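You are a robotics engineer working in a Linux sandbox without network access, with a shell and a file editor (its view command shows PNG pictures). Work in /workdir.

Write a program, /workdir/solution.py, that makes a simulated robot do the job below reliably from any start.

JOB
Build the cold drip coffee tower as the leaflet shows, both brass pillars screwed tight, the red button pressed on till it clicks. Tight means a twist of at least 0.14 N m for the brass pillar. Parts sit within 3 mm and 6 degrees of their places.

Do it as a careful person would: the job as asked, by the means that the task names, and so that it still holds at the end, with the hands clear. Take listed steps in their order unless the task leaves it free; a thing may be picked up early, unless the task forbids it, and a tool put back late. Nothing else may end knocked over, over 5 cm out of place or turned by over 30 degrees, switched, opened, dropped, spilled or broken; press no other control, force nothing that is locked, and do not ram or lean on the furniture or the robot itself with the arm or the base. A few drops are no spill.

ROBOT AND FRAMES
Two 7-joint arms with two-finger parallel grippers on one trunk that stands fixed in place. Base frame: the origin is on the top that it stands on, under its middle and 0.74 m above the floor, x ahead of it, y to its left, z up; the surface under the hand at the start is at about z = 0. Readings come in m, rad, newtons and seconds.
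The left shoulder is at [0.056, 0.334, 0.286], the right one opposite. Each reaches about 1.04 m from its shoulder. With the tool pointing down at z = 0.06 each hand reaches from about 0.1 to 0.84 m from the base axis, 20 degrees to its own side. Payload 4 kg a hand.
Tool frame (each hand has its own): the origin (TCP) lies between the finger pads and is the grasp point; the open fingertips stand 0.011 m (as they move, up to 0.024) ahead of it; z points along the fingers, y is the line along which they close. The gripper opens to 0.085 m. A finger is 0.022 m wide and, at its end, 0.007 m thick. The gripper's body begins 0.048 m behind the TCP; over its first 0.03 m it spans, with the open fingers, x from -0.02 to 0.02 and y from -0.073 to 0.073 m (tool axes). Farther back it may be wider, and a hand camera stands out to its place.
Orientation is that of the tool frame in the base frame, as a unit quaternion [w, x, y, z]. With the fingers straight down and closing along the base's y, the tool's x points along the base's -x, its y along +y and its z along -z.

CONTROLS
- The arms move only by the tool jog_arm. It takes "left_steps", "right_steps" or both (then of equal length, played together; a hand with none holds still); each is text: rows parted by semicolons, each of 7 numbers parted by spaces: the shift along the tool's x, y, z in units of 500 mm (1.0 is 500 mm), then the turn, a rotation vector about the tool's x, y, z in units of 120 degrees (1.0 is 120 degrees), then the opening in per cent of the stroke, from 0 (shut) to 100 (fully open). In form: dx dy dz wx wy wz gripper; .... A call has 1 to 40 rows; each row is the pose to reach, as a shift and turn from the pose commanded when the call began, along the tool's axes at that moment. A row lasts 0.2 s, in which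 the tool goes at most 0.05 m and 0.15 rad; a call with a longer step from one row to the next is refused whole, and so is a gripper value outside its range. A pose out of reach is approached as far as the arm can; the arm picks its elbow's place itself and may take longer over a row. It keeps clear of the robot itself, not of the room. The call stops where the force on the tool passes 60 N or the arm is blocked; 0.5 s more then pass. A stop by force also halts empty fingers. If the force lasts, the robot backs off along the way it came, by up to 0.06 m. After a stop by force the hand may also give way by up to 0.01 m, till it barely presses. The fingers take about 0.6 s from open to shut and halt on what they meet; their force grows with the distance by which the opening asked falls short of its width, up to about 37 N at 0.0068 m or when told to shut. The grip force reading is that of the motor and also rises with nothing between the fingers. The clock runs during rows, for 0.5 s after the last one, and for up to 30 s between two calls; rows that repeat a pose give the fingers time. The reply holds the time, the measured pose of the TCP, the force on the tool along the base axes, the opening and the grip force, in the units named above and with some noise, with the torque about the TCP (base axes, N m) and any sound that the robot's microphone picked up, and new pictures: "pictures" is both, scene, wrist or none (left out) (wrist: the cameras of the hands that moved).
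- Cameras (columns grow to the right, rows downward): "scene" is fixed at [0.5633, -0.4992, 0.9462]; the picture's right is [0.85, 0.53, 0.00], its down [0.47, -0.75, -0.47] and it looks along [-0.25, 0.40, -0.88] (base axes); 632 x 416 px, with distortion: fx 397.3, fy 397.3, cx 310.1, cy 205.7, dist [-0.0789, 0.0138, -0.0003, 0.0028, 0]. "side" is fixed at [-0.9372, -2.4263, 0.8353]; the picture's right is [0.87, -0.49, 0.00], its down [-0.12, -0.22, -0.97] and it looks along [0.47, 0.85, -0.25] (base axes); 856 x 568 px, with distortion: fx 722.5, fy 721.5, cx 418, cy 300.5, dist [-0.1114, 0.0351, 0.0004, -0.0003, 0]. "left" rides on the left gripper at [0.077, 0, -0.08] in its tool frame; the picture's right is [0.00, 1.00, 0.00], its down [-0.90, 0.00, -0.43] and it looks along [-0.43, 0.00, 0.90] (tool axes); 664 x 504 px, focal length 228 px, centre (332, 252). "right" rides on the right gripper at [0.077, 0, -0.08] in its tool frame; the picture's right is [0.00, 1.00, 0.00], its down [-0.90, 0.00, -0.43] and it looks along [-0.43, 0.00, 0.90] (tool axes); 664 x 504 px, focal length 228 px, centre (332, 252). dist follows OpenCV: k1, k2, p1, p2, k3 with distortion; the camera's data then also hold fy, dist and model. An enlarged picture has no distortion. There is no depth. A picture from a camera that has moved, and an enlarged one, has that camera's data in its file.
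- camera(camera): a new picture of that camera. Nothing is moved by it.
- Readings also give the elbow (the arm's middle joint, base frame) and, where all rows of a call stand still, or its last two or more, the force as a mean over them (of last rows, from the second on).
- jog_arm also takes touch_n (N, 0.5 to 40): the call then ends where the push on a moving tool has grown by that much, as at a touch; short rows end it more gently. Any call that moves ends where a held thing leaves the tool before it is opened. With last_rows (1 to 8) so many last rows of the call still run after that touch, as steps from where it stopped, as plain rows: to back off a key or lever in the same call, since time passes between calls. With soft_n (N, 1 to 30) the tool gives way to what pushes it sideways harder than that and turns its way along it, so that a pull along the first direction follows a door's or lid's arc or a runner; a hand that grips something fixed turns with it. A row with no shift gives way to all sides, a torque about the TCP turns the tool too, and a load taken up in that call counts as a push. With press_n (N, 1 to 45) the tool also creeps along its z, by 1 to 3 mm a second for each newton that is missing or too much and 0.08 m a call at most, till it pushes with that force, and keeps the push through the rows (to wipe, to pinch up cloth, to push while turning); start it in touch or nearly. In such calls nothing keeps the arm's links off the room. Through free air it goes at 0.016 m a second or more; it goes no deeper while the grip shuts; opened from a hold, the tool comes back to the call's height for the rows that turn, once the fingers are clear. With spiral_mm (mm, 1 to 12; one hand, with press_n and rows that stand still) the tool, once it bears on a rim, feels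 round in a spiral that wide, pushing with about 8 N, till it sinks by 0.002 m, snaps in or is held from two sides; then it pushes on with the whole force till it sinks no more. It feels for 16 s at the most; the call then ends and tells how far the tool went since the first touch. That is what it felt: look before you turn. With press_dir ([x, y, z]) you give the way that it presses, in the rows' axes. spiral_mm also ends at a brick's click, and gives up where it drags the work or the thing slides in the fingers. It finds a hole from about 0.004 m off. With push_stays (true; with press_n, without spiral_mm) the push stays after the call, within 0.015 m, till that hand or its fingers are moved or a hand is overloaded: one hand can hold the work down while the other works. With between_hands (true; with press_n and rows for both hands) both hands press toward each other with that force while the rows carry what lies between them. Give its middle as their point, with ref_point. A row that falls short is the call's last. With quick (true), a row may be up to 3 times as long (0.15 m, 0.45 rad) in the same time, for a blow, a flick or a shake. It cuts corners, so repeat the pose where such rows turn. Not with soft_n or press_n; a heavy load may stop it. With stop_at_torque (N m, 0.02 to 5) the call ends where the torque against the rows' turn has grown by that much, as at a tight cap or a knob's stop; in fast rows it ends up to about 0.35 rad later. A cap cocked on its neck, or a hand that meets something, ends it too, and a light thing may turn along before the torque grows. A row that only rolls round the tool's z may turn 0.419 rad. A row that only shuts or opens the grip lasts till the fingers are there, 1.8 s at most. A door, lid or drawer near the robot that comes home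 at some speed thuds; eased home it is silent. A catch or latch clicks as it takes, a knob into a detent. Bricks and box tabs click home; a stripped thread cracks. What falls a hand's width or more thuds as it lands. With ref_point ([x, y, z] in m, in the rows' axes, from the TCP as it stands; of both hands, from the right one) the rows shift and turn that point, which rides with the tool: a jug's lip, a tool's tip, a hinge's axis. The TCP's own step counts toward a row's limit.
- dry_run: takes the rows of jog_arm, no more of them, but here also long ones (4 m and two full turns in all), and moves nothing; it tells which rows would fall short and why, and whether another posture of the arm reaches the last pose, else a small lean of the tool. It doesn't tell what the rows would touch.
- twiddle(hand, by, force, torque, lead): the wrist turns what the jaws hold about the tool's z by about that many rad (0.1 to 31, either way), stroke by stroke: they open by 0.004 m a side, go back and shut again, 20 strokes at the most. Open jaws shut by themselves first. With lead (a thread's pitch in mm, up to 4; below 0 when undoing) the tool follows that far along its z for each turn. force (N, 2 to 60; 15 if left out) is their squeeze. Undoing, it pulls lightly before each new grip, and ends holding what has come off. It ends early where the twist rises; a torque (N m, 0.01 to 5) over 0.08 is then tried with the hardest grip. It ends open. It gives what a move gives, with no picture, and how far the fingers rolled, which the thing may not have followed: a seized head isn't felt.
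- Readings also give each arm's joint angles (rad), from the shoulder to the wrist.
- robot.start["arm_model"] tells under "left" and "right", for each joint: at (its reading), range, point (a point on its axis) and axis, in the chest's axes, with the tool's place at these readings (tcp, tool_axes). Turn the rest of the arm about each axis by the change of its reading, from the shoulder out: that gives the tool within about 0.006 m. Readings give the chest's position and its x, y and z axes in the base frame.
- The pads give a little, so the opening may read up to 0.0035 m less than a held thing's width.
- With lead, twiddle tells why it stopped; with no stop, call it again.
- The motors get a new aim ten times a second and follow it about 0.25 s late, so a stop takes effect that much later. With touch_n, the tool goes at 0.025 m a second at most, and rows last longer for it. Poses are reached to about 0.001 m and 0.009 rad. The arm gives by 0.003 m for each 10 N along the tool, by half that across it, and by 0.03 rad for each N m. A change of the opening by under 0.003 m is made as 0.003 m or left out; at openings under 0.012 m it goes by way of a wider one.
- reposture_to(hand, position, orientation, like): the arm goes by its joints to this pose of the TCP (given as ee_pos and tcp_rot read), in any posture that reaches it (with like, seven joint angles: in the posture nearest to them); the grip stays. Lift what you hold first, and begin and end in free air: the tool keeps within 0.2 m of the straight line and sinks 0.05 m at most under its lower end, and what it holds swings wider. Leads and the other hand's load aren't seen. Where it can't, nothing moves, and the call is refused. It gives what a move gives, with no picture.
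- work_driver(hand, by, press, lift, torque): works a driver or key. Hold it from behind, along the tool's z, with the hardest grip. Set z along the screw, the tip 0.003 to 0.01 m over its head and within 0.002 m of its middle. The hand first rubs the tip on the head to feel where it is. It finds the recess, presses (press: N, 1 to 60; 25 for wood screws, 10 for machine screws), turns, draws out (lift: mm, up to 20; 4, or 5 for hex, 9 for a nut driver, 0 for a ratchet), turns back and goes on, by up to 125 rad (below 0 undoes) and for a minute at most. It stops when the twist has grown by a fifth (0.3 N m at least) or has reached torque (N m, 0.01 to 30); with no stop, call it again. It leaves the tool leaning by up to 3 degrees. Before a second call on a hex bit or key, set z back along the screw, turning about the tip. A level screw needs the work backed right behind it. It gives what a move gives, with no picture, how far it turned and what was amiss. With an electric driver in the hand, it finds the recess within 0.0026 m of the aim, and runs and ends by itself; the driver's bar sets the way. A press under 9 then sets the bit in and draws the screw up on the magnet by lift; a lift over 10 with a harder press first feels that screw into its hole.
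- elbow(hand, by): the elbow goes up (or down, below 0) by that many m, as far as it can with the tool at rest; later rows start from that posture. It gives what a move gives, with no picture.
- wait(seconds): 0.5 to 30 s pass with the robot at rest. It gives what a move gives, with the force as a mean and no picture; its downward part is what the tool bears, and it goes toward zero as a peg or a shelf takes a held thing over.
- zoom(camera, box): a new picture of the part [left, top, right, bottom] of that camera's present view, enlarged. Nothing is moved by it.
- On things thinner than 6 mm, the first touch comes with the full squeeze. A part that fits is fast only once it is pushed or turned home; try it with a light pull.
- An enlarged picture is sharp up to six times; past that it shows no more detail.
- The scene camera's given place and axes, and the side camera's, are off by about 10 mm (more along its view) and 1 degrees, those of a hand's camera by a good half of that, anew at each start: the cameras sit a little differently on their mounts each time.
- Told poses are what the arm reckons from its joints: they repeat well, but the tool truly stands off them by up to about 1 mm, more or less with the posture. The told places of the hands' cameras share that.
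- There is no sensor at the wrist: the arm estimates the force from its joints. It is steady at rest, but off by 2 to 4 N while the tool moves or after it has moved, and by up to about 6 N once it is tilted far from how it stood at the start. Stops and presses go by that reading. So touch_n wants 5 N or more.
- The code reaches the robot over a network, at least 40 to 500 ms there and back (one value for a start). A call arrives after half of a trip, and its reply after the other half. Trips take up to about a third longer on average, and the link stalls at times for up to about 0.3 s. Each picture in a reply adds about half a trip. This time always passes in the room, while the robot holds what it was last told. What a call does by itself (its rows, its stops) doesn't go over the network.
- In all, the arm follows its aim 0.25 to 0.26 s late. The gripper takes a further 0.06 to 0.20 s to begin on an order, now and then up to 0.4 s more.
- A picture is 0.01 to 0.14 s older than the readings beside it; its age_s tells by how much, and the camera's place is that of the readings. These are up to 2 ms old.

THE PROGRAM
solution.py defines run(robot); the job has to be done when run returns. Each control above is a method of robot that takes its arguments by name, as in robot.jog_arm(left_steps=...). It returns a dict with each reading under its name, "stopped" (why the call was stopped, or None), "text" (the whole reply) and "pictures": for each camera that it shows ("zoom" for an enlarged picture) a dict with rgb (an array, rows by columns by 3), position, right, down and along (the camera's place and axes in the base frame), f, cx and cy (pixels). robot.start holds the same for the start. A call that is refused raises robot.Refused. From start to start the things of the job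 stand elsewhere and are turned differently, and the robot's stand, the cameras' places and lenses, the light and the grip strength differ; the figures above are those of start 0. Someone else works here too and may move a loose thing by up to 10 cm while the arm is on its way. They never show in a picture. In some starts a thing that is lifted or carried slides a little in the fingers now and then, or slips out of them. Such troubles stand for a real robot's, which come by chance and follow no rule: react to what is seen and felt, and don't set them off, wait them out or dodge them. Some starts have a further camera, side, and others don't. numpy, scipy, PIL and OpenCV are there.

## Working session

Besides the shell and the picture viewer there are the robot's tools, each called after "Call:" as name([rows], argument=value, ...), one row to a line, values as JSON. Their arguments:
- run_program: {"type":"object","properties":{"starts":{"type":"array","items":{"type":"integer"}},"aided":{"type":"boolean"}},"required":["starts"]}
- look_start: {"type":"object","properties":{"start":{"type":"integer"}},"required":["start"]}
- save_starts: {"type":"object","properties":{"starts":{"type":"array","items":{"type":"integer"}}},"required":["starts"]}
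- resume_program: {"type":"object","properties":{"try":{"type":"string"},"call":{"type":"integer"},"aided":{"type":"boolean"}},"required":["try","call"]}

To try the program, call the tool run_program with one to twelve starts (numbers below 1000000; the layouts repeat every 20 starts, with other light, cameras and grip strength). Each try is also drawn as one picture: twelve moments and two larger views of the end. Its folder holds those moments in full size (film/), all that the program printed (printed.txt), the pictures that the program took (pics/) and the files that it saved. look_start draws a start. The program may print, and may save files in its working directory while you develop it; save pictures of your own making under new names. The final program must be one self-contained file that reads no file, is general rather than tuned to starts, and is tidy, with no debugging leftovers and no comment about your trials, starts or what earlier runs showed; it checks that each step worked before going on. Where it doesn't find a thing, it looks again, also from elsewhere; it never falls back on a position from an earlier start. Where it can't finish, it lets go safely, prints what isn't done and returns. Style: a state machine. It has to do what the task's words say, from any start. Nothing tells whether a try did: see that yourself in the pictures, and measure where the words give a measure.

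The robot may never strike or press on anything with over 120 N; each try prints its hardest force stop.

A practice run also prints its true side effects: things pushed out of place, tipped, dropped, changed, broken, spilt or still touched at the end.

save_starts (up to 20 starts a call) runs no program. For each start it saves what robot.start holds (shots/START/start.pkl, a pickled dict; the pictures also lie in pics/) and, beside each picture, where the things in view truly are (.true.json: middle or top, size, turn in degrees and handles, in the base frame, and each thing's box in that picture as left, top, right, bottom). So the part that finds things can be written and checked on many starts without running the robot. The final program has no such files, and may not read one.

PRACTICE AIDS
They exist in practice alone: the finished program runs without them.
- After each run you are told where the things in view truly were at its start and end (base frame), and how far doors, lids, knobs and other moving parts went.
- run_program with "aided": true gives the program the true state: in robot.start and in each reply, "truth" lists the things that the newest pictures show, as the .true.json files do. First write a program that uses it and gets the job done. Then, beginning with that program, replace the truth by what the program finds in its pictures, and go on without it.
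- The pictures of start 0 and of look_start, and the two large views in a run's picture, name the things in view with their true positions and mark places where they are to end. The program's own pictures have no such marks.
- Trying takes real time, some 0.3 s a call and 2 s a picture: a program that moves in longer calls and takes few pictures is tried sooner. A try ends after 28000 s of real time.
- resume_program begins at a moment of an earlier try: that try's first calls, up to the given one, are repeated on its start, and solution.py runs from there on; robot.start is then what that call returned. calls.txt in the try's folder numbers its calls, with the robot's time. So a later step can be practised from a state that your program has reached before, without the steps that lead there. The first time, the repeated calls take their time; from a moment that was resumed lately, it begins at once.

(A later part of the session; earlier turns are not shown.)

Call:
run_program(starts=[0])

```text
start 0: the program ran to its end; ended at 69 s after 40 calls; force stops 0; side effects: none; picture: runs/005_start0/film.png
truly, at the start (base frame, m): drip tower base middle [0.299, 0.06, 0.061], turned -89.0 degrees; cork coaster middle [0.288, 0.214, 0.021], turned -93.0 degrees; glass carafe middle [0.324, -0.148, 0.036], turned 165.0 degrees; carafe collar middle [0.322, -0.285, 0.015], turned -98.0 degrees; walnut deck middle [0.363, 0.37, 0.02], turned -93.0 degrees; walnut deck middle [0.452, 0.364, 0.02], turned -93.0 degrees; pillar finial middle [0.383, 0.263, 0.019], turned 13.0 degrees; pillar finial middle [0.389, 0.095, 0.011], turned 179.0 degrees; amber coffee chamber middle [0.2, -0.205, 0.026], turned 171.0 degrees; stem filter middle [0.401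, -0.239, 0.03], turned -169.0 degrees; drip spreader middle [0.452, -0.006, 0.007], turned -125.0 degrees; drip valve seat middle [0.563, -0.327, 0.02], turned 154.0 degrees; valve rod middle [0.415, -0.337, 0.05], turned -90.0 degrees; blue water tank middle [0.21, -0.325, 0.023], turned -58.0 degrees; tank lid middle [0.163, -0.103, 0.01], turned 24.0 degrees; brass pillar middle [0.45, 0.244, 0.051], turned -93.0 degrees
truly, at the end (base frame, m): drip tower base middle [0.299, 0.06, 0.061], turned -89.0 degrees; cork coaster middle [0.288, 0.214, 0.021], turned -93.0 degrees; glass carafe middle [0.324, -0.148, 0.036], turned 165.0 degrees; carafe collar middle [0.322, -0.285, 0.015], turned -98.0 degrees; walnut deck middle [0.363, 0.37, 0.02], turned -93.0 degrees; walnut deck middle [0.452, 0.364, 0.02], turned -93.0 degrees; pillar finial middle [0.383, 0.263, 0.019], turned 13.0 degrees; pillar finial middle [0.389, 0.095, 0.011], turned 179.0 degrees; amber coffee chamber middle [0.2, -0.205, 0.026], turned 171.0 degrees; stem filter middle [0.401, -0.239, 0.03], turned -169.0 degrees; drip spreader middle [0.452, -0.006, 0.007], turned -125.0 degrees; drip valve seat middle [0.563, -0.327, 0.02], turned 154.0 degrees; valve rod middle [0.415, -0.337, 0.05], turned -90.0 degrees; blue water tank middle [0.21, -0.325, 0.023], turned -58.0 degrees; tank lid middle [0.163, -0.103, 0.01], turned 24.0 degrees; brass pillar middle [0.45, 0.244, 0.051], turned -93.0 degrees
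.8] [0.8, 0.1, -0.4] 71.8
[0.0005, 0, 0] [ -2.2 -16.6  -2.8] [0.9, 0.1, -0.3] 72.6
[0, 0.0005, 0] [ -1.5 -16.5  -3. ] [-0.1, -0.7, 1.0] 73.5
[0, 0.0005, 0] [ -1.7 -17.2  -2.9] [-0.1, -0.7, 0.9] 74.5
[0, 0.0005, 0] [ -1.9 -16.6  -2.8] [-0.4, -1.4, -0.5] 75.9
[0, 0, 0] [ -1.9 -16.6  -2.8] [-0.4, -1.3, -0.7] 76.6
[0, 0, 0] [ -1.9 -16.6  -2.8] [-0.4, -1.3, -0.6] 77.4
[0, 0, -0.0005] [ -1.9 -16.6  -2.3] [-0.3, -1.3, -0.5] 78.3
[0, 0, -0.0005] [ -1.9 -16.8  -3. ] [0.7, -0.1, -0.4] 79.2
[-0.002, 0, 0] [ -1.5 -16.4  -3. ] [1.1, -1.6, 0.5] 80.6
[0, 0, 0] [ -1.5 -16.4  -3. ] [1.1, -1.6, 0.4] 81.4
[ -1.5 -16.4  -3. ] [1.2, -1.6, 0.4]
[ -1.5 -16.4  -3. ] [1.2, -1.6, 0.4]
[ -1.5 -16.4  -3. ] [1.2, -1.7, 0.4]
time: 64.2
left_ee_pos: [0.338, 0.2851, 0.246]
left_tcp_rot: [0.009, -0.135, 0.981, 0.135]
left_wrist_force: [1.2, -1.7, 0.4]
left_mean force: [1.17, -1.66, 0.41]
left_ft_torque: [0.24, 0.26, -0.03]
left_grip_width: 0.0853
left_gripper_force: 0.2
left_joint angles: [-0.642, 0.696, -1.7, 1.981, 0.768, 1.604, 1.569]
left_elbow: [0.2651, 0.4989, 0.6131]
right_ee_pos: [0.358, -0.2586, 0.2495]
right_tcp_rot: [0.002, 0.641, 0.768, 0.001]
right_wrist_force: [0.2, -0.8, 1.2]
right_mean force: [0.16, -0.82, 1.3]
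right_ft_torque: [0.06, 0.06, 0.07]
right_grip_width: 0.0853
right_gripper_force: 0.1
right_joint angles: [-0.848, 0.716, -1.775, 1.965, 0.714, 1.401, 0.618]
right_elbow: [0.23, -0.542, 0.608]
chest position: [-0.0, -0.0002, 0.2857]
chest axes: [[1.0, 0.0, 0.0], [0.0, 1.0, 0.0], [0.0, 0.0, 1.0]]
stops so far: 1
every row is in reach
dict_keys(['stopped', 'text', 'every row is in reach', 'pictures'])
time: 66.2
left_ee_pos: [0.338, 0.2851, 0.246]
left_tcp_rot: [0.009, -0.135, 0.981, 0.135]
left_wrist_force: [1.2, -1.7, 0.4]
left_mean force: [1.19, -1.67, 0.44]
left_ft_torque: [0.24, 0.26, -0.02]
left_grip_width: 0.0853
left_gripper_force: 0.0
left_joint angles: [-0.642, 0.696, -1.7, 1.981, 0.768, 1.604, 1.569]
left_elbow: [0.2651, 0.4989, 0.6131]
right_ee_pos: [0.358, -0.2586, 0.2495]
right_tcp_rot: [0.002, 0.641, 0.768, 0.001]
right_wrist_force: [0.1, -0.8, 1.3]
right_mean force: [0.14, -0.8, 1.32]
right_ft_torque: [0.06, 0.04, 0.06]
right_grip_width: 0.0
right_gripper_force: 26.1
right_joint angles: [-0.848, 0.716, -1.775, 1.965, 0.714, 1.4, 0.618]
right_elbow: [0.23, -0.542, 0.608]
right joints allow a turn about the tool's z of: [4.538, -2.967]
chest position: [-0.0, -0.0002, 0.2857]
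chest axes: [[1.0, 0.0, 0.0], [0.0, 1.0, 0.0], [0.0, 0.0, 1.0]]
stops so far: 1
```

```bash
cd /workdir; cat runs/005_start0/printed.txt
```

```text
right [-0.1 -0.1 -0.2] [0.002 0.    0.   ] None [0.056, 0.15, -0.19, 2.084, 0.035, 0.909, 2.876] 3.5 2.1
right [ 0.3 -0.5 -0.2] [0.    0.004 0.   ] None [0.042, 0.298, -0.178, 1.887, 0.061, 0.965, 2.896] 5.8 3.5
right [-0.9  0.2 -0.2] [ 0.002 -0.002  0.   ] None [-0.325, 0.22, -0.337, 2.178, 0.103, 0.757, 3.065] 8.9 5.2
right [ 0.6 -0.1 -0.2] [ 0.0047 -0.0042  0.0018] None [-0.81, 0.705, -1.616, 2.065, 0.761, 1.225, 3.061] 13.7 7.9
right [-0.5  0.7  0.1] [ 0.0025 -0.0038 -0.3763] None [-0.459, 1.408, -2.246, 2.07, 1.058, 2.051, 3.063] 16.9 10.1
right [-1.9  1.1  0.2] [ 0.0021 -0.0022 -1.3921] None [-0.459, 1.403, -2.244, 2.073, 1.054, 2.047, 3.058] 18.9 11.3
right [-1.6  0.3 -0.6] [ 3.5000e-03  4.0000e-04 -1.3894e+00] None [-0.798, 0.991, -2.073, 2.372, 1.183, 1.438, 1.595] 23.4 15.0
right [-1.4  0.8 -0.6] [ 0.0016 -0.0028 -1.3915] None [-1.033, 1.009, -1.787, 2.07, 0.75, 1.208, 0.735] 28.6 18.6
right [-1.4  1.  -0.2] [ 0.0053 -0.0081 -1.3876] None [-0.803, 0.49, -1.41, 2.07, 0.569, 1.056, -0.183] 32.7 21.2
right [-2.   1.3 -0.6] [ 0.0022 -0.0043 -1.391 ] None [-0.848, 0.716, -1.775, 1.965, 0.714, 1.401, 0.616] 36.4 23.8
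left [-1.   0.2 -0.5] [-0.002  0.     0.002] None [-1.011, 0.641, -1.653, 2.135, 0.703, 1.171, 2.162] 39.6 25.7
left [ 0.7 -0.2 -0.5] [-0.002  0.004  0.   ] None [-0.84, 0.724, -1.487, 1.936, 0.766, 1.246, 2.222] 42.3 27.1
left [-0.5 -0.2 -0.5] [-0.002 -0.002  0.   ] None [-1.199, 0.749, -1.583, 2.201, 0.852, 1.129, 2.3] 45.1 28.9
left [-0.2 -0.8 -0.5] [-0.003  -0.0052  0.0017] None [-0.899, 0.948, -1.883, 2.136, 0.894, 1.466, 2.883] 48.8 31.5
left [-0.9 -1.4 -0.9] [ 3.000e-04 -4.500e-03  3.976e-01] None [-0.574, 1.405, -2.293, 2.145, 0.988, 2.049, 3.061] 52.2 33.7
left [-1.9 -1.9 -0.6] [ 1.0000e-04 -6.5000e-03  1.4049e+00] None [-0.571, 1.403, -2.293, 2.147, 0.984, 2.049, 3.063] 54.7 35.0
left [-2.4 -4.1 -1. ] [ 0.2702 -0.018   0.2748] stopped in row 5 (left hand): the arm was blocked (forearm on something outside); the commanded pose is now the measured one [-0.714, 1.318, -2.248, 2.21, 1.016, 1.857, 2.773] 57.5 36.9
left [-2.3 -3.9 -1.1] [ 0.2689 -0.0152  0.2734] None [-0.616, 0.939, -1.538, 1.854, 0.702, 1.672, 1.667] 62.1 40.5
left [-2.2 -3.7 -1. ] [ 0.2707 -0.018   0.27  ] None [-0.607, 0.492, -1.349, 2.087, 0.696, 1.264, 0.73] 65.7 43.2
left [ -1.  -16.6  -2.8] [ 0.2716 -0.0181  0.2676] None [-0.634, 0.696, -1.696, 1.974, 0.766, 1.609, 1.571] 69.1 45.9
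dict_keys(['stopped', 'text', 'time', 'left_ee_pos', 'left_tcp_rot', 'left_wrist_force', 'left_ft_torque', 'left_grip_width', 'left_gripper_force', 'left_joint angles', 'left_elbow', 'right_ee_pos', 'right_tcp_rot', 'right_wrist_force', 'right_ft_torque', 'right_grip_width', 'right_gripper_force', 'right_joint angles', 'right_elbow', "left joints allow a turn about the tool's z of", 'chest position', 'chest axes', 'stops so far', 'pictures'])
[0.0005, 0, 0] [ -1.8 -16.8  -2.8] [0.3, 1.8, -2.9] 70.7
[0.0005, 0, 0] [ -1.6 -16.5  -2.8] [0.8, 0.1, -0.4] 71.8
[0.0005, 0, 0] [ -2.2 -16.6  -2.8] [0.9, 0.1, -0.3] 72.6
[0, 0.0005, 0] [ -1.5 -16.5  -3. ] [-0.1, -0.7, 1.0] 73.5
[0, 0.0005, 0] [ -1.7 -17.2  -2.9] [-0.1, -0.7, 0.9] 74.5
[0, 0.0005, 0] [ -1.9 -16.6  -2.8] [-0.4, -1.4, -0.5] 75.9
[0, 0, 0] [ -1.9 -16.6  -2.8] [-0.4, -1.3, -0.7] 76.6
[0, 0, 0] [ -1.9 -16.6  -2.8] [-0.4, -1.3, -0.6] 77.4
[0, 0, -0.0005] [ -1.9 -16.6  -2.3] [-0.3, -1.3, -0.5] 78.3
[0, 0, -0.0005] [ -1.9 -16.8  -3. ] [0.7, -0.1, -0.4] 79.2
[-0.002, 0, 0] [ -1.5 -16.4  -3. ] [1.1, -1.6, 0.5] 80.6
[0, 0, 0] [ -1.5 -16.4  -3. ] [1.1, -1.6, 0.4] 81.4
[ -1.5 -16.4  -3. ] [1.2, -1.6, 0.4]
[ -1.5 -16.4  -3. ] [1.2, -1.6, 0.4]
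[ -1.5 -16.4  -3. ] [1.2, -1.7, 0.4]
time: 64.2
left_ee_pos: [0.338, 0.2851, 0.246]
left_tcp_rot: [0.009, -0.135, 0.981, 0.135]
left_wrist_force: [1.2, -1.7, 0.4]
left_mean force: [1.17, -1.66, 0.41]
left_ft_torque: [0.24, 0.26, -0.03]
left_grip_width: 0.0853
left_gripper_force: 0.2
left_joint angles: [-0.642, 0.696, -1.7, 1.981, 0.768, 1.604, 1.569]
left_elbow: [0.2651, 0.4989, 0.6131]
right_ee_pos: [0.358, -0.2586, 0.2495]
right_tcp_rot: [0.002, 0.641, 0.768, 0.001]
right_wrist_force: [0.2, -0.8, 1.2]
right_mean force: [0.16, -0.82, 1.3]
right_ft_torque: [0.06, 0.06, 0.07]
right_grip_width: 0.0853
right_gripper_force: 0.1
right_joint angles: [-0.848, 0.716, -1.775, 1.965, 0.714, 1.401, 0.618]
right_elbow: [0.23, -0.542, 0.608]
chest position: [-0.0, -0.0002, 0.2857]
chest axes: [[1.0, 0.0, 0.0], [0.0, 1.0, 0.0], [0.0, 0.0, 1.0]]
stops so far: 1
every row is in reach
dict_keys(['stopped', 'text', 'every row is in reach', 'pictures'])
time: 66.2
left_ee_pos: [0.338, 0.2851, 0.246]
left_tcp_rot: [0.009, -0.135, 0.981, 0.135]
left_wrist_force: [1.2, -1.7, 0.4]
left_mean force: [1.19, -1.67, 0.44]
left_ft_torque: [0.24, 0.26, -0.02]
left_grip_width: 0.0853
left_gripper_force: 0.0
left_joint angles: [-0.642, 0.696, -1.7, 1.981, 0.768, 1.604, 1.569]
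left_elbow: [0.2651, 0.4989, 0.6131]
right_ee_pos: [0.358, -0.2586, 0.2495]
right_tcp_rot: [0.002, 0.641, 0.768, 0.001]
right_wrist_force: [0.1, -0.8, 1.3]
right_mean force: [0.14, -0.8, 1.32]
right_ft_torque: [0.06, 0.04, 0.06]
right_grip_width: 0.0
right_gripper_force: 26.1
right_joint angles: [-0.848, 0.716, -1.775, 1.965, 0.714, 1.4, 0.618]
right_elbow: [0.23, -0.542, 0.608]
right joints allow a turn about the tool's z of: [4.538, -2.967]
chest position: [-0.0, -0.0002, 0.2857]
chest axes: [[1.0, 0.0, 0.0], [0.0, 1.0, 0.0], [0.0, 0.0, 1.0]]
stops so far: 1
```

```bash
cd /workdir; ls runs/005_start0/pics | grep png | tr '\n' ' '; python3 -c "
import cv2,numpy as np
d='runs/005_start0/pics/'
a=[cv2.imread(d+n) for n in ('038_zoom.png','040_zoom.png','003_right.png','013_left.png')]
a=[cv2.resize(x,(664,504)) for x in a]
cv2.imwrite('dev/t.png',np.vstack([np.hstack(a[:2]),np.hstack(a[2:])]))"; cat runs/005_start0/pics/038_zoom.json
```

```text
000_left.png 000_right.png 000_scene.png 000_side.png 001_right.png 002_right.png 003_right.png 005_right.png 006_right.png 007_right.png 009_right.png 010_right.png 012_right.png 013_right.png 015_left.png 016_left.png 017_left.png 019_left.png 020_left.png 021_left.png 023_left.png 024_left.png 026_left.png 027_left.png 049_zoom.png 052_zoom.png [ WARN:0@0.006] global loadsave.cpp:275 findDecoder imread_('runs/005_start0/pics/038_zoom.png'): can't open/read file: check file path/integrity
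[ WARN:0@0.006] global loadsave.cpp:275 findDecoder imread_('runs/005_start0/pics/040_zoom.png'): can't open/read file: check file path/integrity
[ WARN:0@0.015] global loadsave.cpp:275 findDecoder imread_('runs/005_start0/pics/013_left.png'): can't open/read file: check file path/integrity
Traceback (most recent call last):
  File "<string>", line 5, in <module>
    a=[cv2.resize(x,(664,504)) for x in a]
       ~~~~~~~~~~^^^^^^^^^^^^^
cv2.error: OpenCV(4.12.0) /io/opencv/modules/imgproc/src/resize.cpp:4208: error: (-215:Assertion failed) !ssize.empty() in function 'resize'

cat: runs/005_start0/pics/038_zoom.json: No such file or directory
```

View /workdir/dev/t.png

```text
The path /workdir/dev/t.png does not exist. Please provide a valid path.
```

```bash
cd /workdir; cat > dev/grid.py <<'EOF'
import cv2,numpy as np,sys
# usage: grid.py out cols width files...
out=sys.argv[1]; cols=int(sys.argv[2]); w=int(sys.argv[3]); a=[]
for f in sys.argv[4:]:
    im=cv2.imread(f); h=int(w*504/664)
    im=cv2.resize(im,(w,h),interpolation=cv2.INTER_AREA); cv2.putText(im,f.split('/')[-1][:-4],(3,14),0,.45,(0,255,255),1); a.append(im)
while len(a)%cols: a.append(a[0]*0)
cv2.imwrite(out,np.vstack([np.hstack(a[i:i+cols]) for i in range(0,len(a),cols)]))
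EOF
d=runs/005_start0/pics; python3 dev/grid.py dev/t.png 2 664 $d/049_zoom.png $d/052_zoom.png $d/003_right.png $d/017_left.png; cat $d/049_zoom.json; cat runs/005_start0/calls.txt | head -12
```

```text
{"position": [0.3428, -0.1831, 0.3291], "right": [0.9837, 0.1794, 0.0036], "down": [0.1602, -0.8872, 0.4326], "along": [0.0808, -0.425, -0.9016], "f": 686.5, "cx": 332.0, "cy": 36.2, "age_s": 0.123}1 2.1 s jog_arm
2 3.5 s jog_arm
3 5.2 s jog_arm
4 7.9 s jog_arm
5 10.1 s jog_arm
6 11.3 s jog_arm
7 15.0 s jog_arm
8 18.6 s jog_arm
9 21.2 s jog_arm
10 23.8 s jog_arm
11 25.7 s jog_arm
12 27.1 s jog_arm
```

View /workdir/dev/t.png

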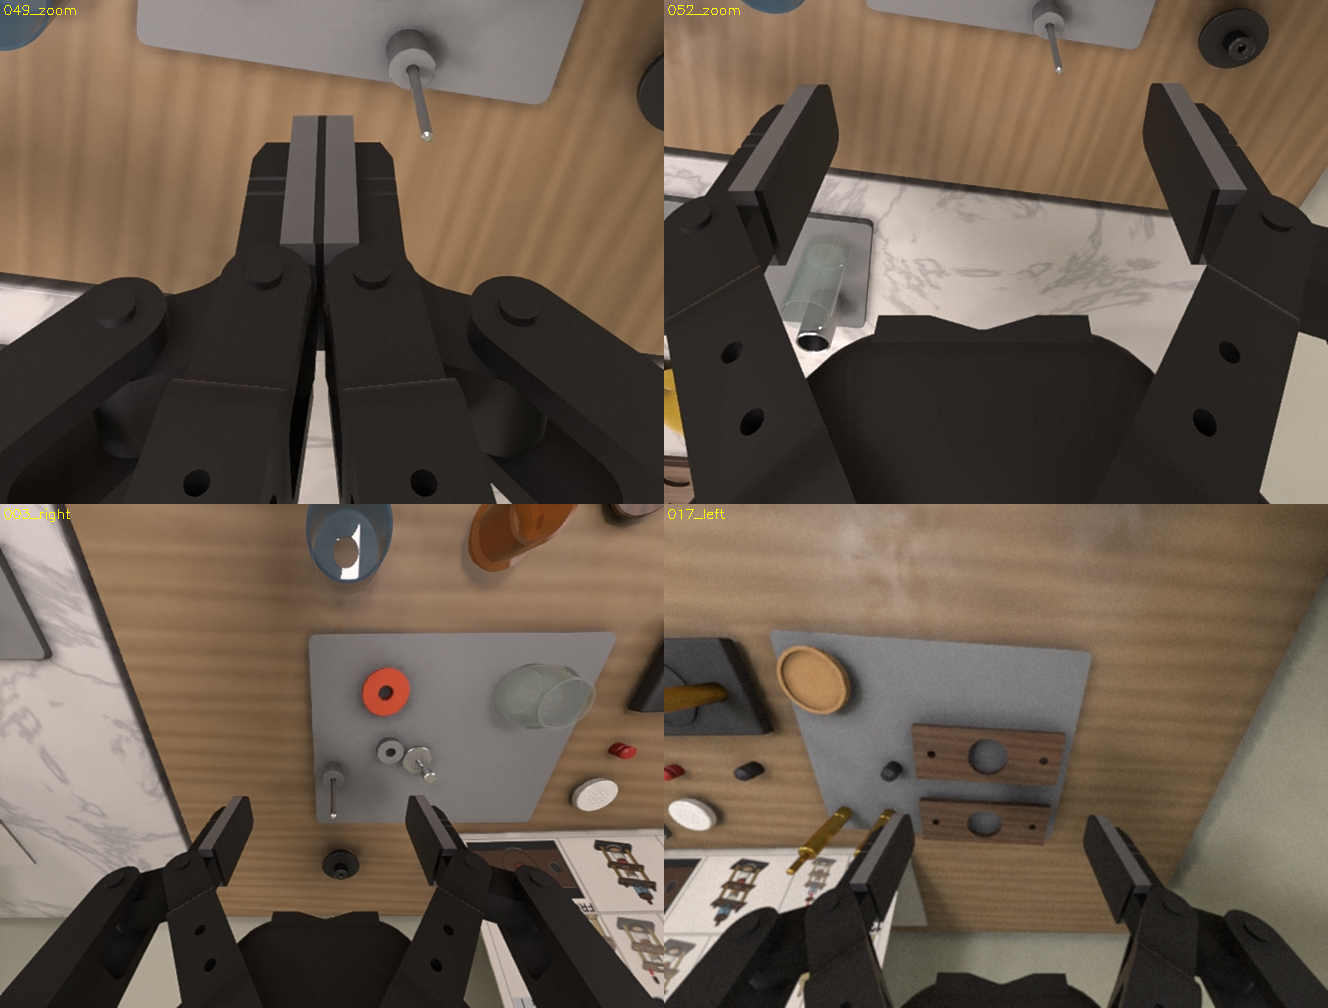

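```bash
cd /workdir; cat > dev/kin0.py <<'EOF'
import pickle,numpy as np
from scipy.spatial.transform import Rotation as Rot
np.set_printoptions(precision=4,suppress=True,linewidth=150)
def fk(m,q):
    R=np.eye(3);t=np.zeros(3);P=[];A=[]
    for p,a,q0,qq in zip(m['point'],m['axis'],m['at'],q):
        p=np.array(p);a=np.array(a);a/=np.linalg.norm(a)
        P.append(R@p+t);A.append(R@a)
        r=Rot.from_rotvec(a*(qq-q0)).as_matrix()
        t=R@(p-r@p)+t;R=R@r
    return np.array(P),np.array(A),R@np.array(m['tcp'])+t,R@np.array(m['tool_axes']).T
if __name__=='__main__':
  for s in (0,3):
    st=pickle.load(open(f'shots/{s}/start.pkl','rb'))
    for side in ('left','right'):
        m=st['arm_model'][side]
        P,A,p,R=fk(m,np.zeros(7)); print(side);print(np.hstack([P,A]),p);print(R)
  st=pickle.load(open(f'shots/0/start.pkl','rb'))
  print(fk(st['arm_model']['right'],[-0.848, 0.716, -1.775, 1.965, 0.714, 1.4, 0.618])[2]+[0,0,.2857],[0.358, -0.2586, 0.2495])
  m=st['arm_model']['right']
  def jac(q):
    P,A,p,R=fk(m,q); return np.vstack([np.cross(A,p-P).T,A.T]),p,R
  def track(q,q1):
    _,p0,R0=jac(q);_,p1,R1=jac(q1);w=Rot.from_matrix(R1@R0.T).as_rotvec();q=np.array(q)
    for k in np.linspace(0,1,60):
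        for _ in range(2):
            J,p,R=jac(q);e=np.r_[p0+(p1-p0)*k-p,Rot.from_matrix(Rot.from_rotvec(w*k).as_matrix()@R0@R.T).as_rotvec()]
            q=q+np.linalg.pinv(J)@e
    return q
  Q=[st['right_joint angles'],[0.056,0.15,-0.19,2.084,0.035,0.909,2.876],[0.042,0.298,-0.178,1.887,0.061,0.965,2.896],None,[-0.459,1.403,-2.244,2.073,1.054,2.047,3.058],[-0.798,0.991,-2.073,2.372,1.183,1.438,1.595],[-1.033,1.009,-1.787,2.07,0.75,1.208,0.735],[-0.803,0.49,-1.41,2.07,0.569,1.056,-0.183],[-0.848,0.716,-1.775,1.965,0.714,1.401,0.616],None,st['right_joint angles'],[0.841,0.44,-0.248,1.642,0.716,0.929,1.689]]
  for a,b in zip(Q,Q[1:]):
    if a and b: print(track(a,b)-b)
EOF
python3 dev/kin0.py
```

```text
left
[[ 0.06    0.33   -0.1283  0.      0.     -1.    ]
 [ 0.06    0.3354  0.     -0.      1.      0.    ]
 [ 0.06    0.3417  0.2104  0.     -0.      1.    ]
 [ 0.06    0.3353  0.4208 -0.0001  1.     -0.    ]
 [ 0.06    0.3289  0.6293 -0.0001  0.      1.    ]
 [ 0.06    0.3287  0.7352 -0.      1.     -0.0001]
 [ 0.06    0.3286  0.9026  0.      0.0001  1.    ]] [0.0601 0.3286 1.0447]
[[-1.      0.0001  0.    ]
 [-0.0001 -1.      0.0001]
 [ 0.      0.0001  1.    ]]
right
[[ 0.06   -0.33   -0.1283  0.      0.      1.    ]
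 [ 0.06   -0.3354  0.      0.      1.      0.    ]
 [ 0.06   -0.3417  0.2104 -0.      0.     -1.    ]
 [ 0.06   -0.3354  0.4208  0.      1.     -0.    ]
 [ 0.06   -0.329   0.6292 -0.0001  0.     -1.    ]
 [ 0.06   -0.3288  0.7351 -0.      1.      0.    ]
 [ 0.0599 -0.3287  0.9026 -0.0001  0.     -1.    ]] [ 0.0599 -0.3286  1.0446]
[[-1.     -0.      0.0001]
 [ 0.     -1.     -0.    ]
 [ 0.0001 -0.      1.    ]]
left
[[ 0.06    0.33   -0.1283  0.      0.     -1.    ]
 [ 0.06    0.3354 -0.      0.0001  1.      0.    ]
 [ 0.06    0.3417  0.2104 -0.      0.      1.    ]
 [ 0.06    0.3354  0.4208  0.      1.     -0.    ]
 [ 0.0599  0.329   0.6291 -0.0001 -0.      1.    ]
 [ 0.06    0.3288  0.7351 -0.      1.      0.    ]
 [ 0.0599  0.3286  0.9025 -0.0001  0.0001  1.    ]] [0.0598 0.3286 1.0446]
[[-1.     -0.0001 -0.0001]
 [ 0.0001 -1.      0.0001]
 [-0.0001  0.0001  1.    ]]
right
[[ 0.06   -0.33   -0.1283  0.      0.      1.    ]
 [ 0.06   -0.3354  0.     -0.      1.      0.    ]
 [ 0.06   -0.3418  0.2104 -0.     -0.     -1.    ]
 [ 0.06   -0.3354  0.4208  0.0001  1.      0.    ]
 [ 0.06   -0.3289  0.6292  0.0001 -0.     -1.    ]
 [ 0.06   -0.3288  0.7351  0.      1.     -0.0001]
 [ 0.0599 -0.3286  0.9025  0.0001 -0.0001 -1.    ]] [ 0.0599 -0.3286  1.0446]
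[[-1.      0.     -0.0001]
 [-0.     -1.      0.0001]
 [-0.0001  0.0001  1.    ]]
[ 0.3583 -0.2582  0.2494] [0.358, -0.2586, 0.2495]
[ 0.012  -0.0007  0.0136  0.0004 -0.0027 -0.0001  0.0031]
[ 0.0066 -0.0006  0.0085  0.0002 -0.0031 -0.0001  0.0032]
[ 0.0738  0.0902 -0.0622  0.001   0.0091  0.1339 -0.0647]
[-0.0003 -0.001   0.0009 -0.     -0.0008 -0.0009  0.0012]
[-0.0014  0.0061 -0.0072 -0.      0.0065  0.0042 -0.0081]
[-0.0017 -0.0042  0.0033 -0.     -0.0031 -0.0037  0.0047]
[ 0.012  -0.0018  0.0175  0.0005 -0.0089 -0.0046  0.0067]
```

```bash
cd /workdir; mkdir -p src
cat > src/a_geometry.py <<'EOF'
import numpy as np
import cv2
from scipy.spatial.transform import Rotation

MM = 1e-3
EX, EY, UP = np.eye(3)
POINTING_DOWN = np.diag([-1.0, 1.0, -1.0])


# ------------------------------------------------------------------ geometry

def unit(v):
    v = np.asarray(v, float)
    return v / np.maximum(np.linalg.norm(v, axis=-1, keepdims=True), 1e-12)


def norm(v):
    return np.linalg.norm(v, axis=-1)


def turn(vector):
    """The rotation matrix (or matrices) of a rotation vector."""
    return Rotation.from_rotvec(vector).as_matrix()


def turn_vector(matrix):
    return Rotation.from_matrix(matrix).as_rotvec()


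def wrap(angle, period=2 * np.pi):
    return (angle + period / 2) % period - period / 2


def angle_between(a, b):
    return float(np.arccos(np.clip(unit(a) @ unit(b), -1, 1)))


def shortest_turn(a, b):
    """The least rotation that takes direction a to direction b."""
    across = np.cross(a, b)
    if norm(across) < 1e-9:
        across = np.cross(a, EX if abs(unit(a)[0]) < 0.9 else EY)
    return turn(unit(across) * angle_between(a, b))


def heading(angle):
    return np.array([np.cos(angle), np.sin(angle), 0.0])


class Pose:
    """A rigid frame: origin p and axes R (as columns)."""

    def __init__(self, p=(0, 0, 0), R=None):
        self.p = np.array(p, float)
        self.R = np.eye(3) if R is None else np.array(R, float)

    def __mul__(self, other):
        return Pose(self.p + self.R @ other.p, self.R @ other.R)

    def inverse(self):
        return Pose(-self.R.T @ self.p, self.R.T)

    def apply(self, points):
        return np.asarray(points, float) @ self.R.T + self.p

    def local(self, points):
        return (np.asarray(points, float) - self.p) @ self.R

    def moved(self, shift):
        return Pose(self.p + shift, self.R)

    def lifted(self, height):
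        return self.moved(UP * height)

    def turned(self, vector, about=None):
        about = self.p if about is None else about
        rotation = turn(vector)
        return Pose(about + rotation @ (self.p - about), rotation @ self.R)

    @property
    def axis(self):
        return self.R[:, 2]

    @property
    def yaw(self):
        return float(np.arctan2(self.R[1, 0], self.R[0, 0]))

    @property
    def tilt(self):
        return angle_between(self.axis, UP)


def upright(p, yaw=0.0):
    return Pose(p, turn(UP * yaw))


def tool_axes(yaw, lean=0.0):
    """Fingers down, the camera looking toward yaw; lean tips the fingers that way too."""
    return turn(UP * yaw) @ turn(-EY * lean) @ POINTING_DOWN
EOF
cat > src/b_chain.py <<'EOF'


# ---------------------------------------------------------------- kinematics

class Chain:
    """Forward and inverse kinematics of one arm, from the model that the robot gives."""

    def __init__(self, model, chest):
        self.points = chest.apply(model["point"])
        self.axes = unit(np.array(model["axis"]) @ chest.R.T)
        self.tool = chest * Pose(model["tcp"], Rotation.from_matrix(np.array(model["tool_axes"]).T).as_matrix())
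        self.limits = np.array(model["range"])
        points, axes, p, R = self.forward(-np.array([model["at"]]))
        self.points, self.axes, self.tool = points[0], axes[0], Pose(p[0], R[0])
        self.signs = np.sign(self.axes.sum(axis=1))
        self.shoulder = np.append(self.points[0, :2], self.points[1, 2])
        self.upper, self.fore = np.diff(self.points[[1, 3, 5], 2])
        self.hand = self.tool.p[2] - self.points[5, 2]

    def forward(self, q):
        """For postures q (n by 7): the joints' points and axes, the tool's place and axes."""
        n = len(q)
        turns = turn((q[:, :, None] * self.axes).reshape(-1, 3)).reshape(n, 7, 3, 3)
        R, t = np.tile(np.eye(3), (n, 1, 1)), np.zeros((n, 3))
        points, axes = np.empty((n, 7, 3)), np.empty((n, 7, 3))
        for j in range(7):
            points[:, j] = R @ self.points[j] + t
            axes[:, j] = R @ self.axes[j]
            R = R @ turns[:, j]
            t = points[:, j] - R @ self.points[j]
        return points, axes, R @ self.tool.p + t, R @ self.tool.R

    def step(self, q, p, R):
        """One least-motion step of postures q toward a pose, as the arm itself makes it."""
        points, axes, at, now = self.forward(q)
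        error = np.hstack([p - at, turn_vector(R @ now.transpose(0, 2, 1))])
        J = np.concatenate([np.cross(axes, at[:, None] - points), axes], axis=2)
        gain = np.linalg.solve(J.transpose(0, 2, 1) @ J + 1e-5 * np.eye(6), error[:, :, None])
        return q + (J @ gain)[:, :, 0], norm(error)

    def follow(self, q, poses):
        """The postures that the arm takes along the poses, or None where it loses them."""
        q, postures = np.array([q], float), []
        for pose in poses:
            for _ in range(3):
                q, error = self.step(q, pose.p, pose.R)
            if error[0] > 0.003:
                return None
            postures.append(q[0])
        return np.array(postures)

    def postures(self, pose):
        """Postures that reach the pose, for a range of elbow places."""
        reach = pose.p - self.hand * pose.axis - self.shoulder
        span = norm(reach)
        if not abs(self.upper - self.fore) + 0.05 < span < self.upper + self.fore - 0.015:
            return np.zeros((0, 7))
        along = reach / span
        side = unit(np.cross(UP + 1e-3 * EX, along))
        swivel = np.radians(np.arange(-100, 101, 12.5))[:, None]
        out = np.cos(swivel) * np.cross(along, side) + np.sin(swivel) * side
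        ahead = (self.upper ** 2 - self.fore ** 2 + span ** 2) / (2 * span)
        elbow = ahead * along + np.sqrt(self.upper ** 2 - ahead ** 2) * out
        upper, fore = unit(elbow), unit(reach - elbow)
        hinge = unit(np.cross(upper, fore))
        first = self._euler(np.stack([np.cross(hinge, upper), hinge, upper], axis=2))
        last = self._euler(np.stack([np.cross(hinge, fore), hinge, fore], axis=1) @ pose.R @ self.tool.R.T)
        bend = np.arccos(np.sum(upper * fore, axis=1))[:, None]
        q = np.hstack([first, bend, last])
        flipped = q * [1, -1, 1, 1, 1, 1, 1] + [np.pi, 0, np.pi, 0, 0, 0, 0]
        q = wrap(np.vstack([q, flipped]) * self.signs)
        for _ in range(3):
            q, error = self.step(q, pose.p, pose.R)
        return q[(error < 0.003) & (self.margin(q) > 0.05)]

    def margin(self, q):
        return np.minimum(q - self.limits[:, 0], self.limits[:, 1] - q).min(axis=-1)

    @staticmethod
    def _euler(R):
        """The angles of a z, y, z joint triple."""
        return np.stack([np.arctan2(R[:, 1, 2], R[:, 0, 2]), np.arccos(np.clip(R[:, 2, 2], -1, 1)),
                         np.arctan2(R[:, 2, 1], -R[:, 2, 0])], axis=1)
EOF
cat > dev/lib1.py <<'EOF'

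import time, json, pickle
np.set_printoptions(precision=4,suppress=True,linewidth=170)
CAM0=Pose([.077,0,-.08],np.array([[0,1.,0],[-.9026,0,-.4305],[-.4305,0,.9026]]).T)
class XArm:
    def __init__(s, robot, side):
        s.r=robot; s.side=side; s.chain=Chain(robot.start['arm_model'][side],Pose(robot.start['chest position'])); s.g=100
        s.read(robot.start); s.cmd=s.pose
    def read(s,o):
        q=o[s.side+'_tcp_rot']; s.pose=Pose(o[s.side+'_ee_pos'],Rotation.from_quat([q[1],q[2],q[3],q[0]]).as_matrix()); s.q=np.array(o[s.side+'_joint angles']); s.o=o
        if o['stopped']: print('STOP',o['stopped']); s.cmd=s.pose
    def go(s,T,g=None,step=0.045,hold=0,**kw):
        g=s.g if g is None else g
        d=s.cmd.local(T.p); w=turn_vector(s.cmd.R.T@T.R)
        n=max(1,int(np.ceil(max(norm(d)/step,norm(w)/0.14))))
        rows=[' '.join('%.6f'%v for v in list(d*min(k,n)/n/0.5)+list(w*min(k,n)/n/(2*np.pi/3))+[g]) for k in range(1,n+1+hold)]
        o=s.r.jog_arm(**{s.side+'_steps':';'.join(rows)},**kw)
        s.cmd=T; s.g=g; s.read(o); return o
    def best(s,T):
        q=s.chain.postures(T)
        if not len(q): return None
        P=s.chain.forward(q)[0]
        c=-P[:,3,2]*3+0.1*np.abs(q-s.q).max(1)+3*np.maximum(0,.35-s.chain.margin(q))+20*np.maximum(0,P[:,3,1]-.5)+20*np.maximum(0,.15-np.abs(P[:,3,1]))
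        return q[np.argmin(c)]
    def rep(s,T):
        q=s.best(T); x,y,z,w=Rotation.from_matrix(T.R).as_quat(); t0=s.o['time']; q0=s.q
        o=s.r.reposture_to(hand=s.side,position=T.p.tolist(),orientation=[w,x,y,z],like=q.tolist())
        s.cmd=T; s.read(o); print(s.side,'rep dq',round(np.abs(q-q0).max(),2),'t',o['time'],'qerr',round(np.abs(s.q-q).max(),2),'perr',np.round(1000*(s.pose.p-T.p),1),s.q); return o
    def zoom(s,P,k):
        c=(s.cmd*CAM0).local(P); u,v=332+227.5*c[0]/c[2],252+227.5*c[1]/c[2]; w=332/k; h=252/k
        u=np.clip(u,w,664-w); v=np.clip(v,h,504-h)
        return s.r.zoom(camera=s.side,box=[float(u-w),float(v-h),float(u+w),float(v+h)])
def at_cam(c,yaw,lean=0):
    R=tool_axes(np.radians(yaw),np.radians(lean)); return Pose(np.array(c)-R@CAM0.p,R)
EOF
cat src/a_geometry.py src/b_chain.py dev/lib1.py > solution.py; cat >> solution.py <<'EOF'
SURV={'right':[([.40,-.08,.40],-10,-8),([.46,-.33,.40],-40,-8),([.27,-.44,.40],-110,-8),([.20,-.12,.40],-70,-8)],
      'left':[([.38,.14,.40],10,-8),([.42,.34,.40],30,-8),([.19,.16,.40],70,-8)]}
def run(robot):
    R=XArm(robot,'right'); L=XArm(robot,'left'); t0=time.time()
    for A in (R,L): robot.zoom(camera=A.side,box=[166,252,498,504])
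    L.go(Pose([.36,.36,.33],tool_axes(.3)))
    for A in (R,L):
        for c,yaw,lean in SURV[A.side]:
            A.rep(at_cam(c,yaw,lean)); print(robot.camera(camera=A.side)['text'],round(time.time()-t0,1))
        if A is R: R.rep(Pose([.36,-.36,.33],tool_axes(-.5)))
    print(L.o['text'])
EOF
python3 - <<'EOF'
import pickle,solution as S,numpy as np
class Rb: start=pickle.load(open('shots/0/start.pkl','rb'))
for side in S.SURV:
    A=S.XArm(Rb,side)
    for c,y,l in S.SURV[side]:
        q=A.best(S.at_cam(c,y,l)); print(side,q,A.chain.forward(q[None])[0][0,3]); A.q=q
EOF
```

```text
right [ 0.4751  0.473  -0.0006  1.2375 -0.0842  1.5425  2.4985] [ 0.2329 -0.2473  0.6603]
right [-0.1449  0.4357  0.0009  1.2969 -0.0736  1.528   2.5966] [ 0.235  -0.3612  0.6671]
right [-0.8997 -0.067  -0.0088  1.925  -0.123   1.3574  2.1431] [ 0.0382 -0.3114  0.7055]
right [-0.0712 -0.2549 -0.4461  2.0442 -0.256   1.334   1.6186] [-0.0489 -0.3284  0.6922]
left [ 0.0711  0.4098 -0.4714  1.3884  0.0933  1.4929  2.4366] [0.225  0.3241 0.6728]
left [-0.4533  0.4068 -0.4731  1.393   0.1123  1.5053  2.6066] [0.2046 0.407  0.6733]
left [-0.1138 -0.3208 -0.3212  2.0928 -0.2419  1.3821  1.7779] [-0.0744  0.3201  0.6844]
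```

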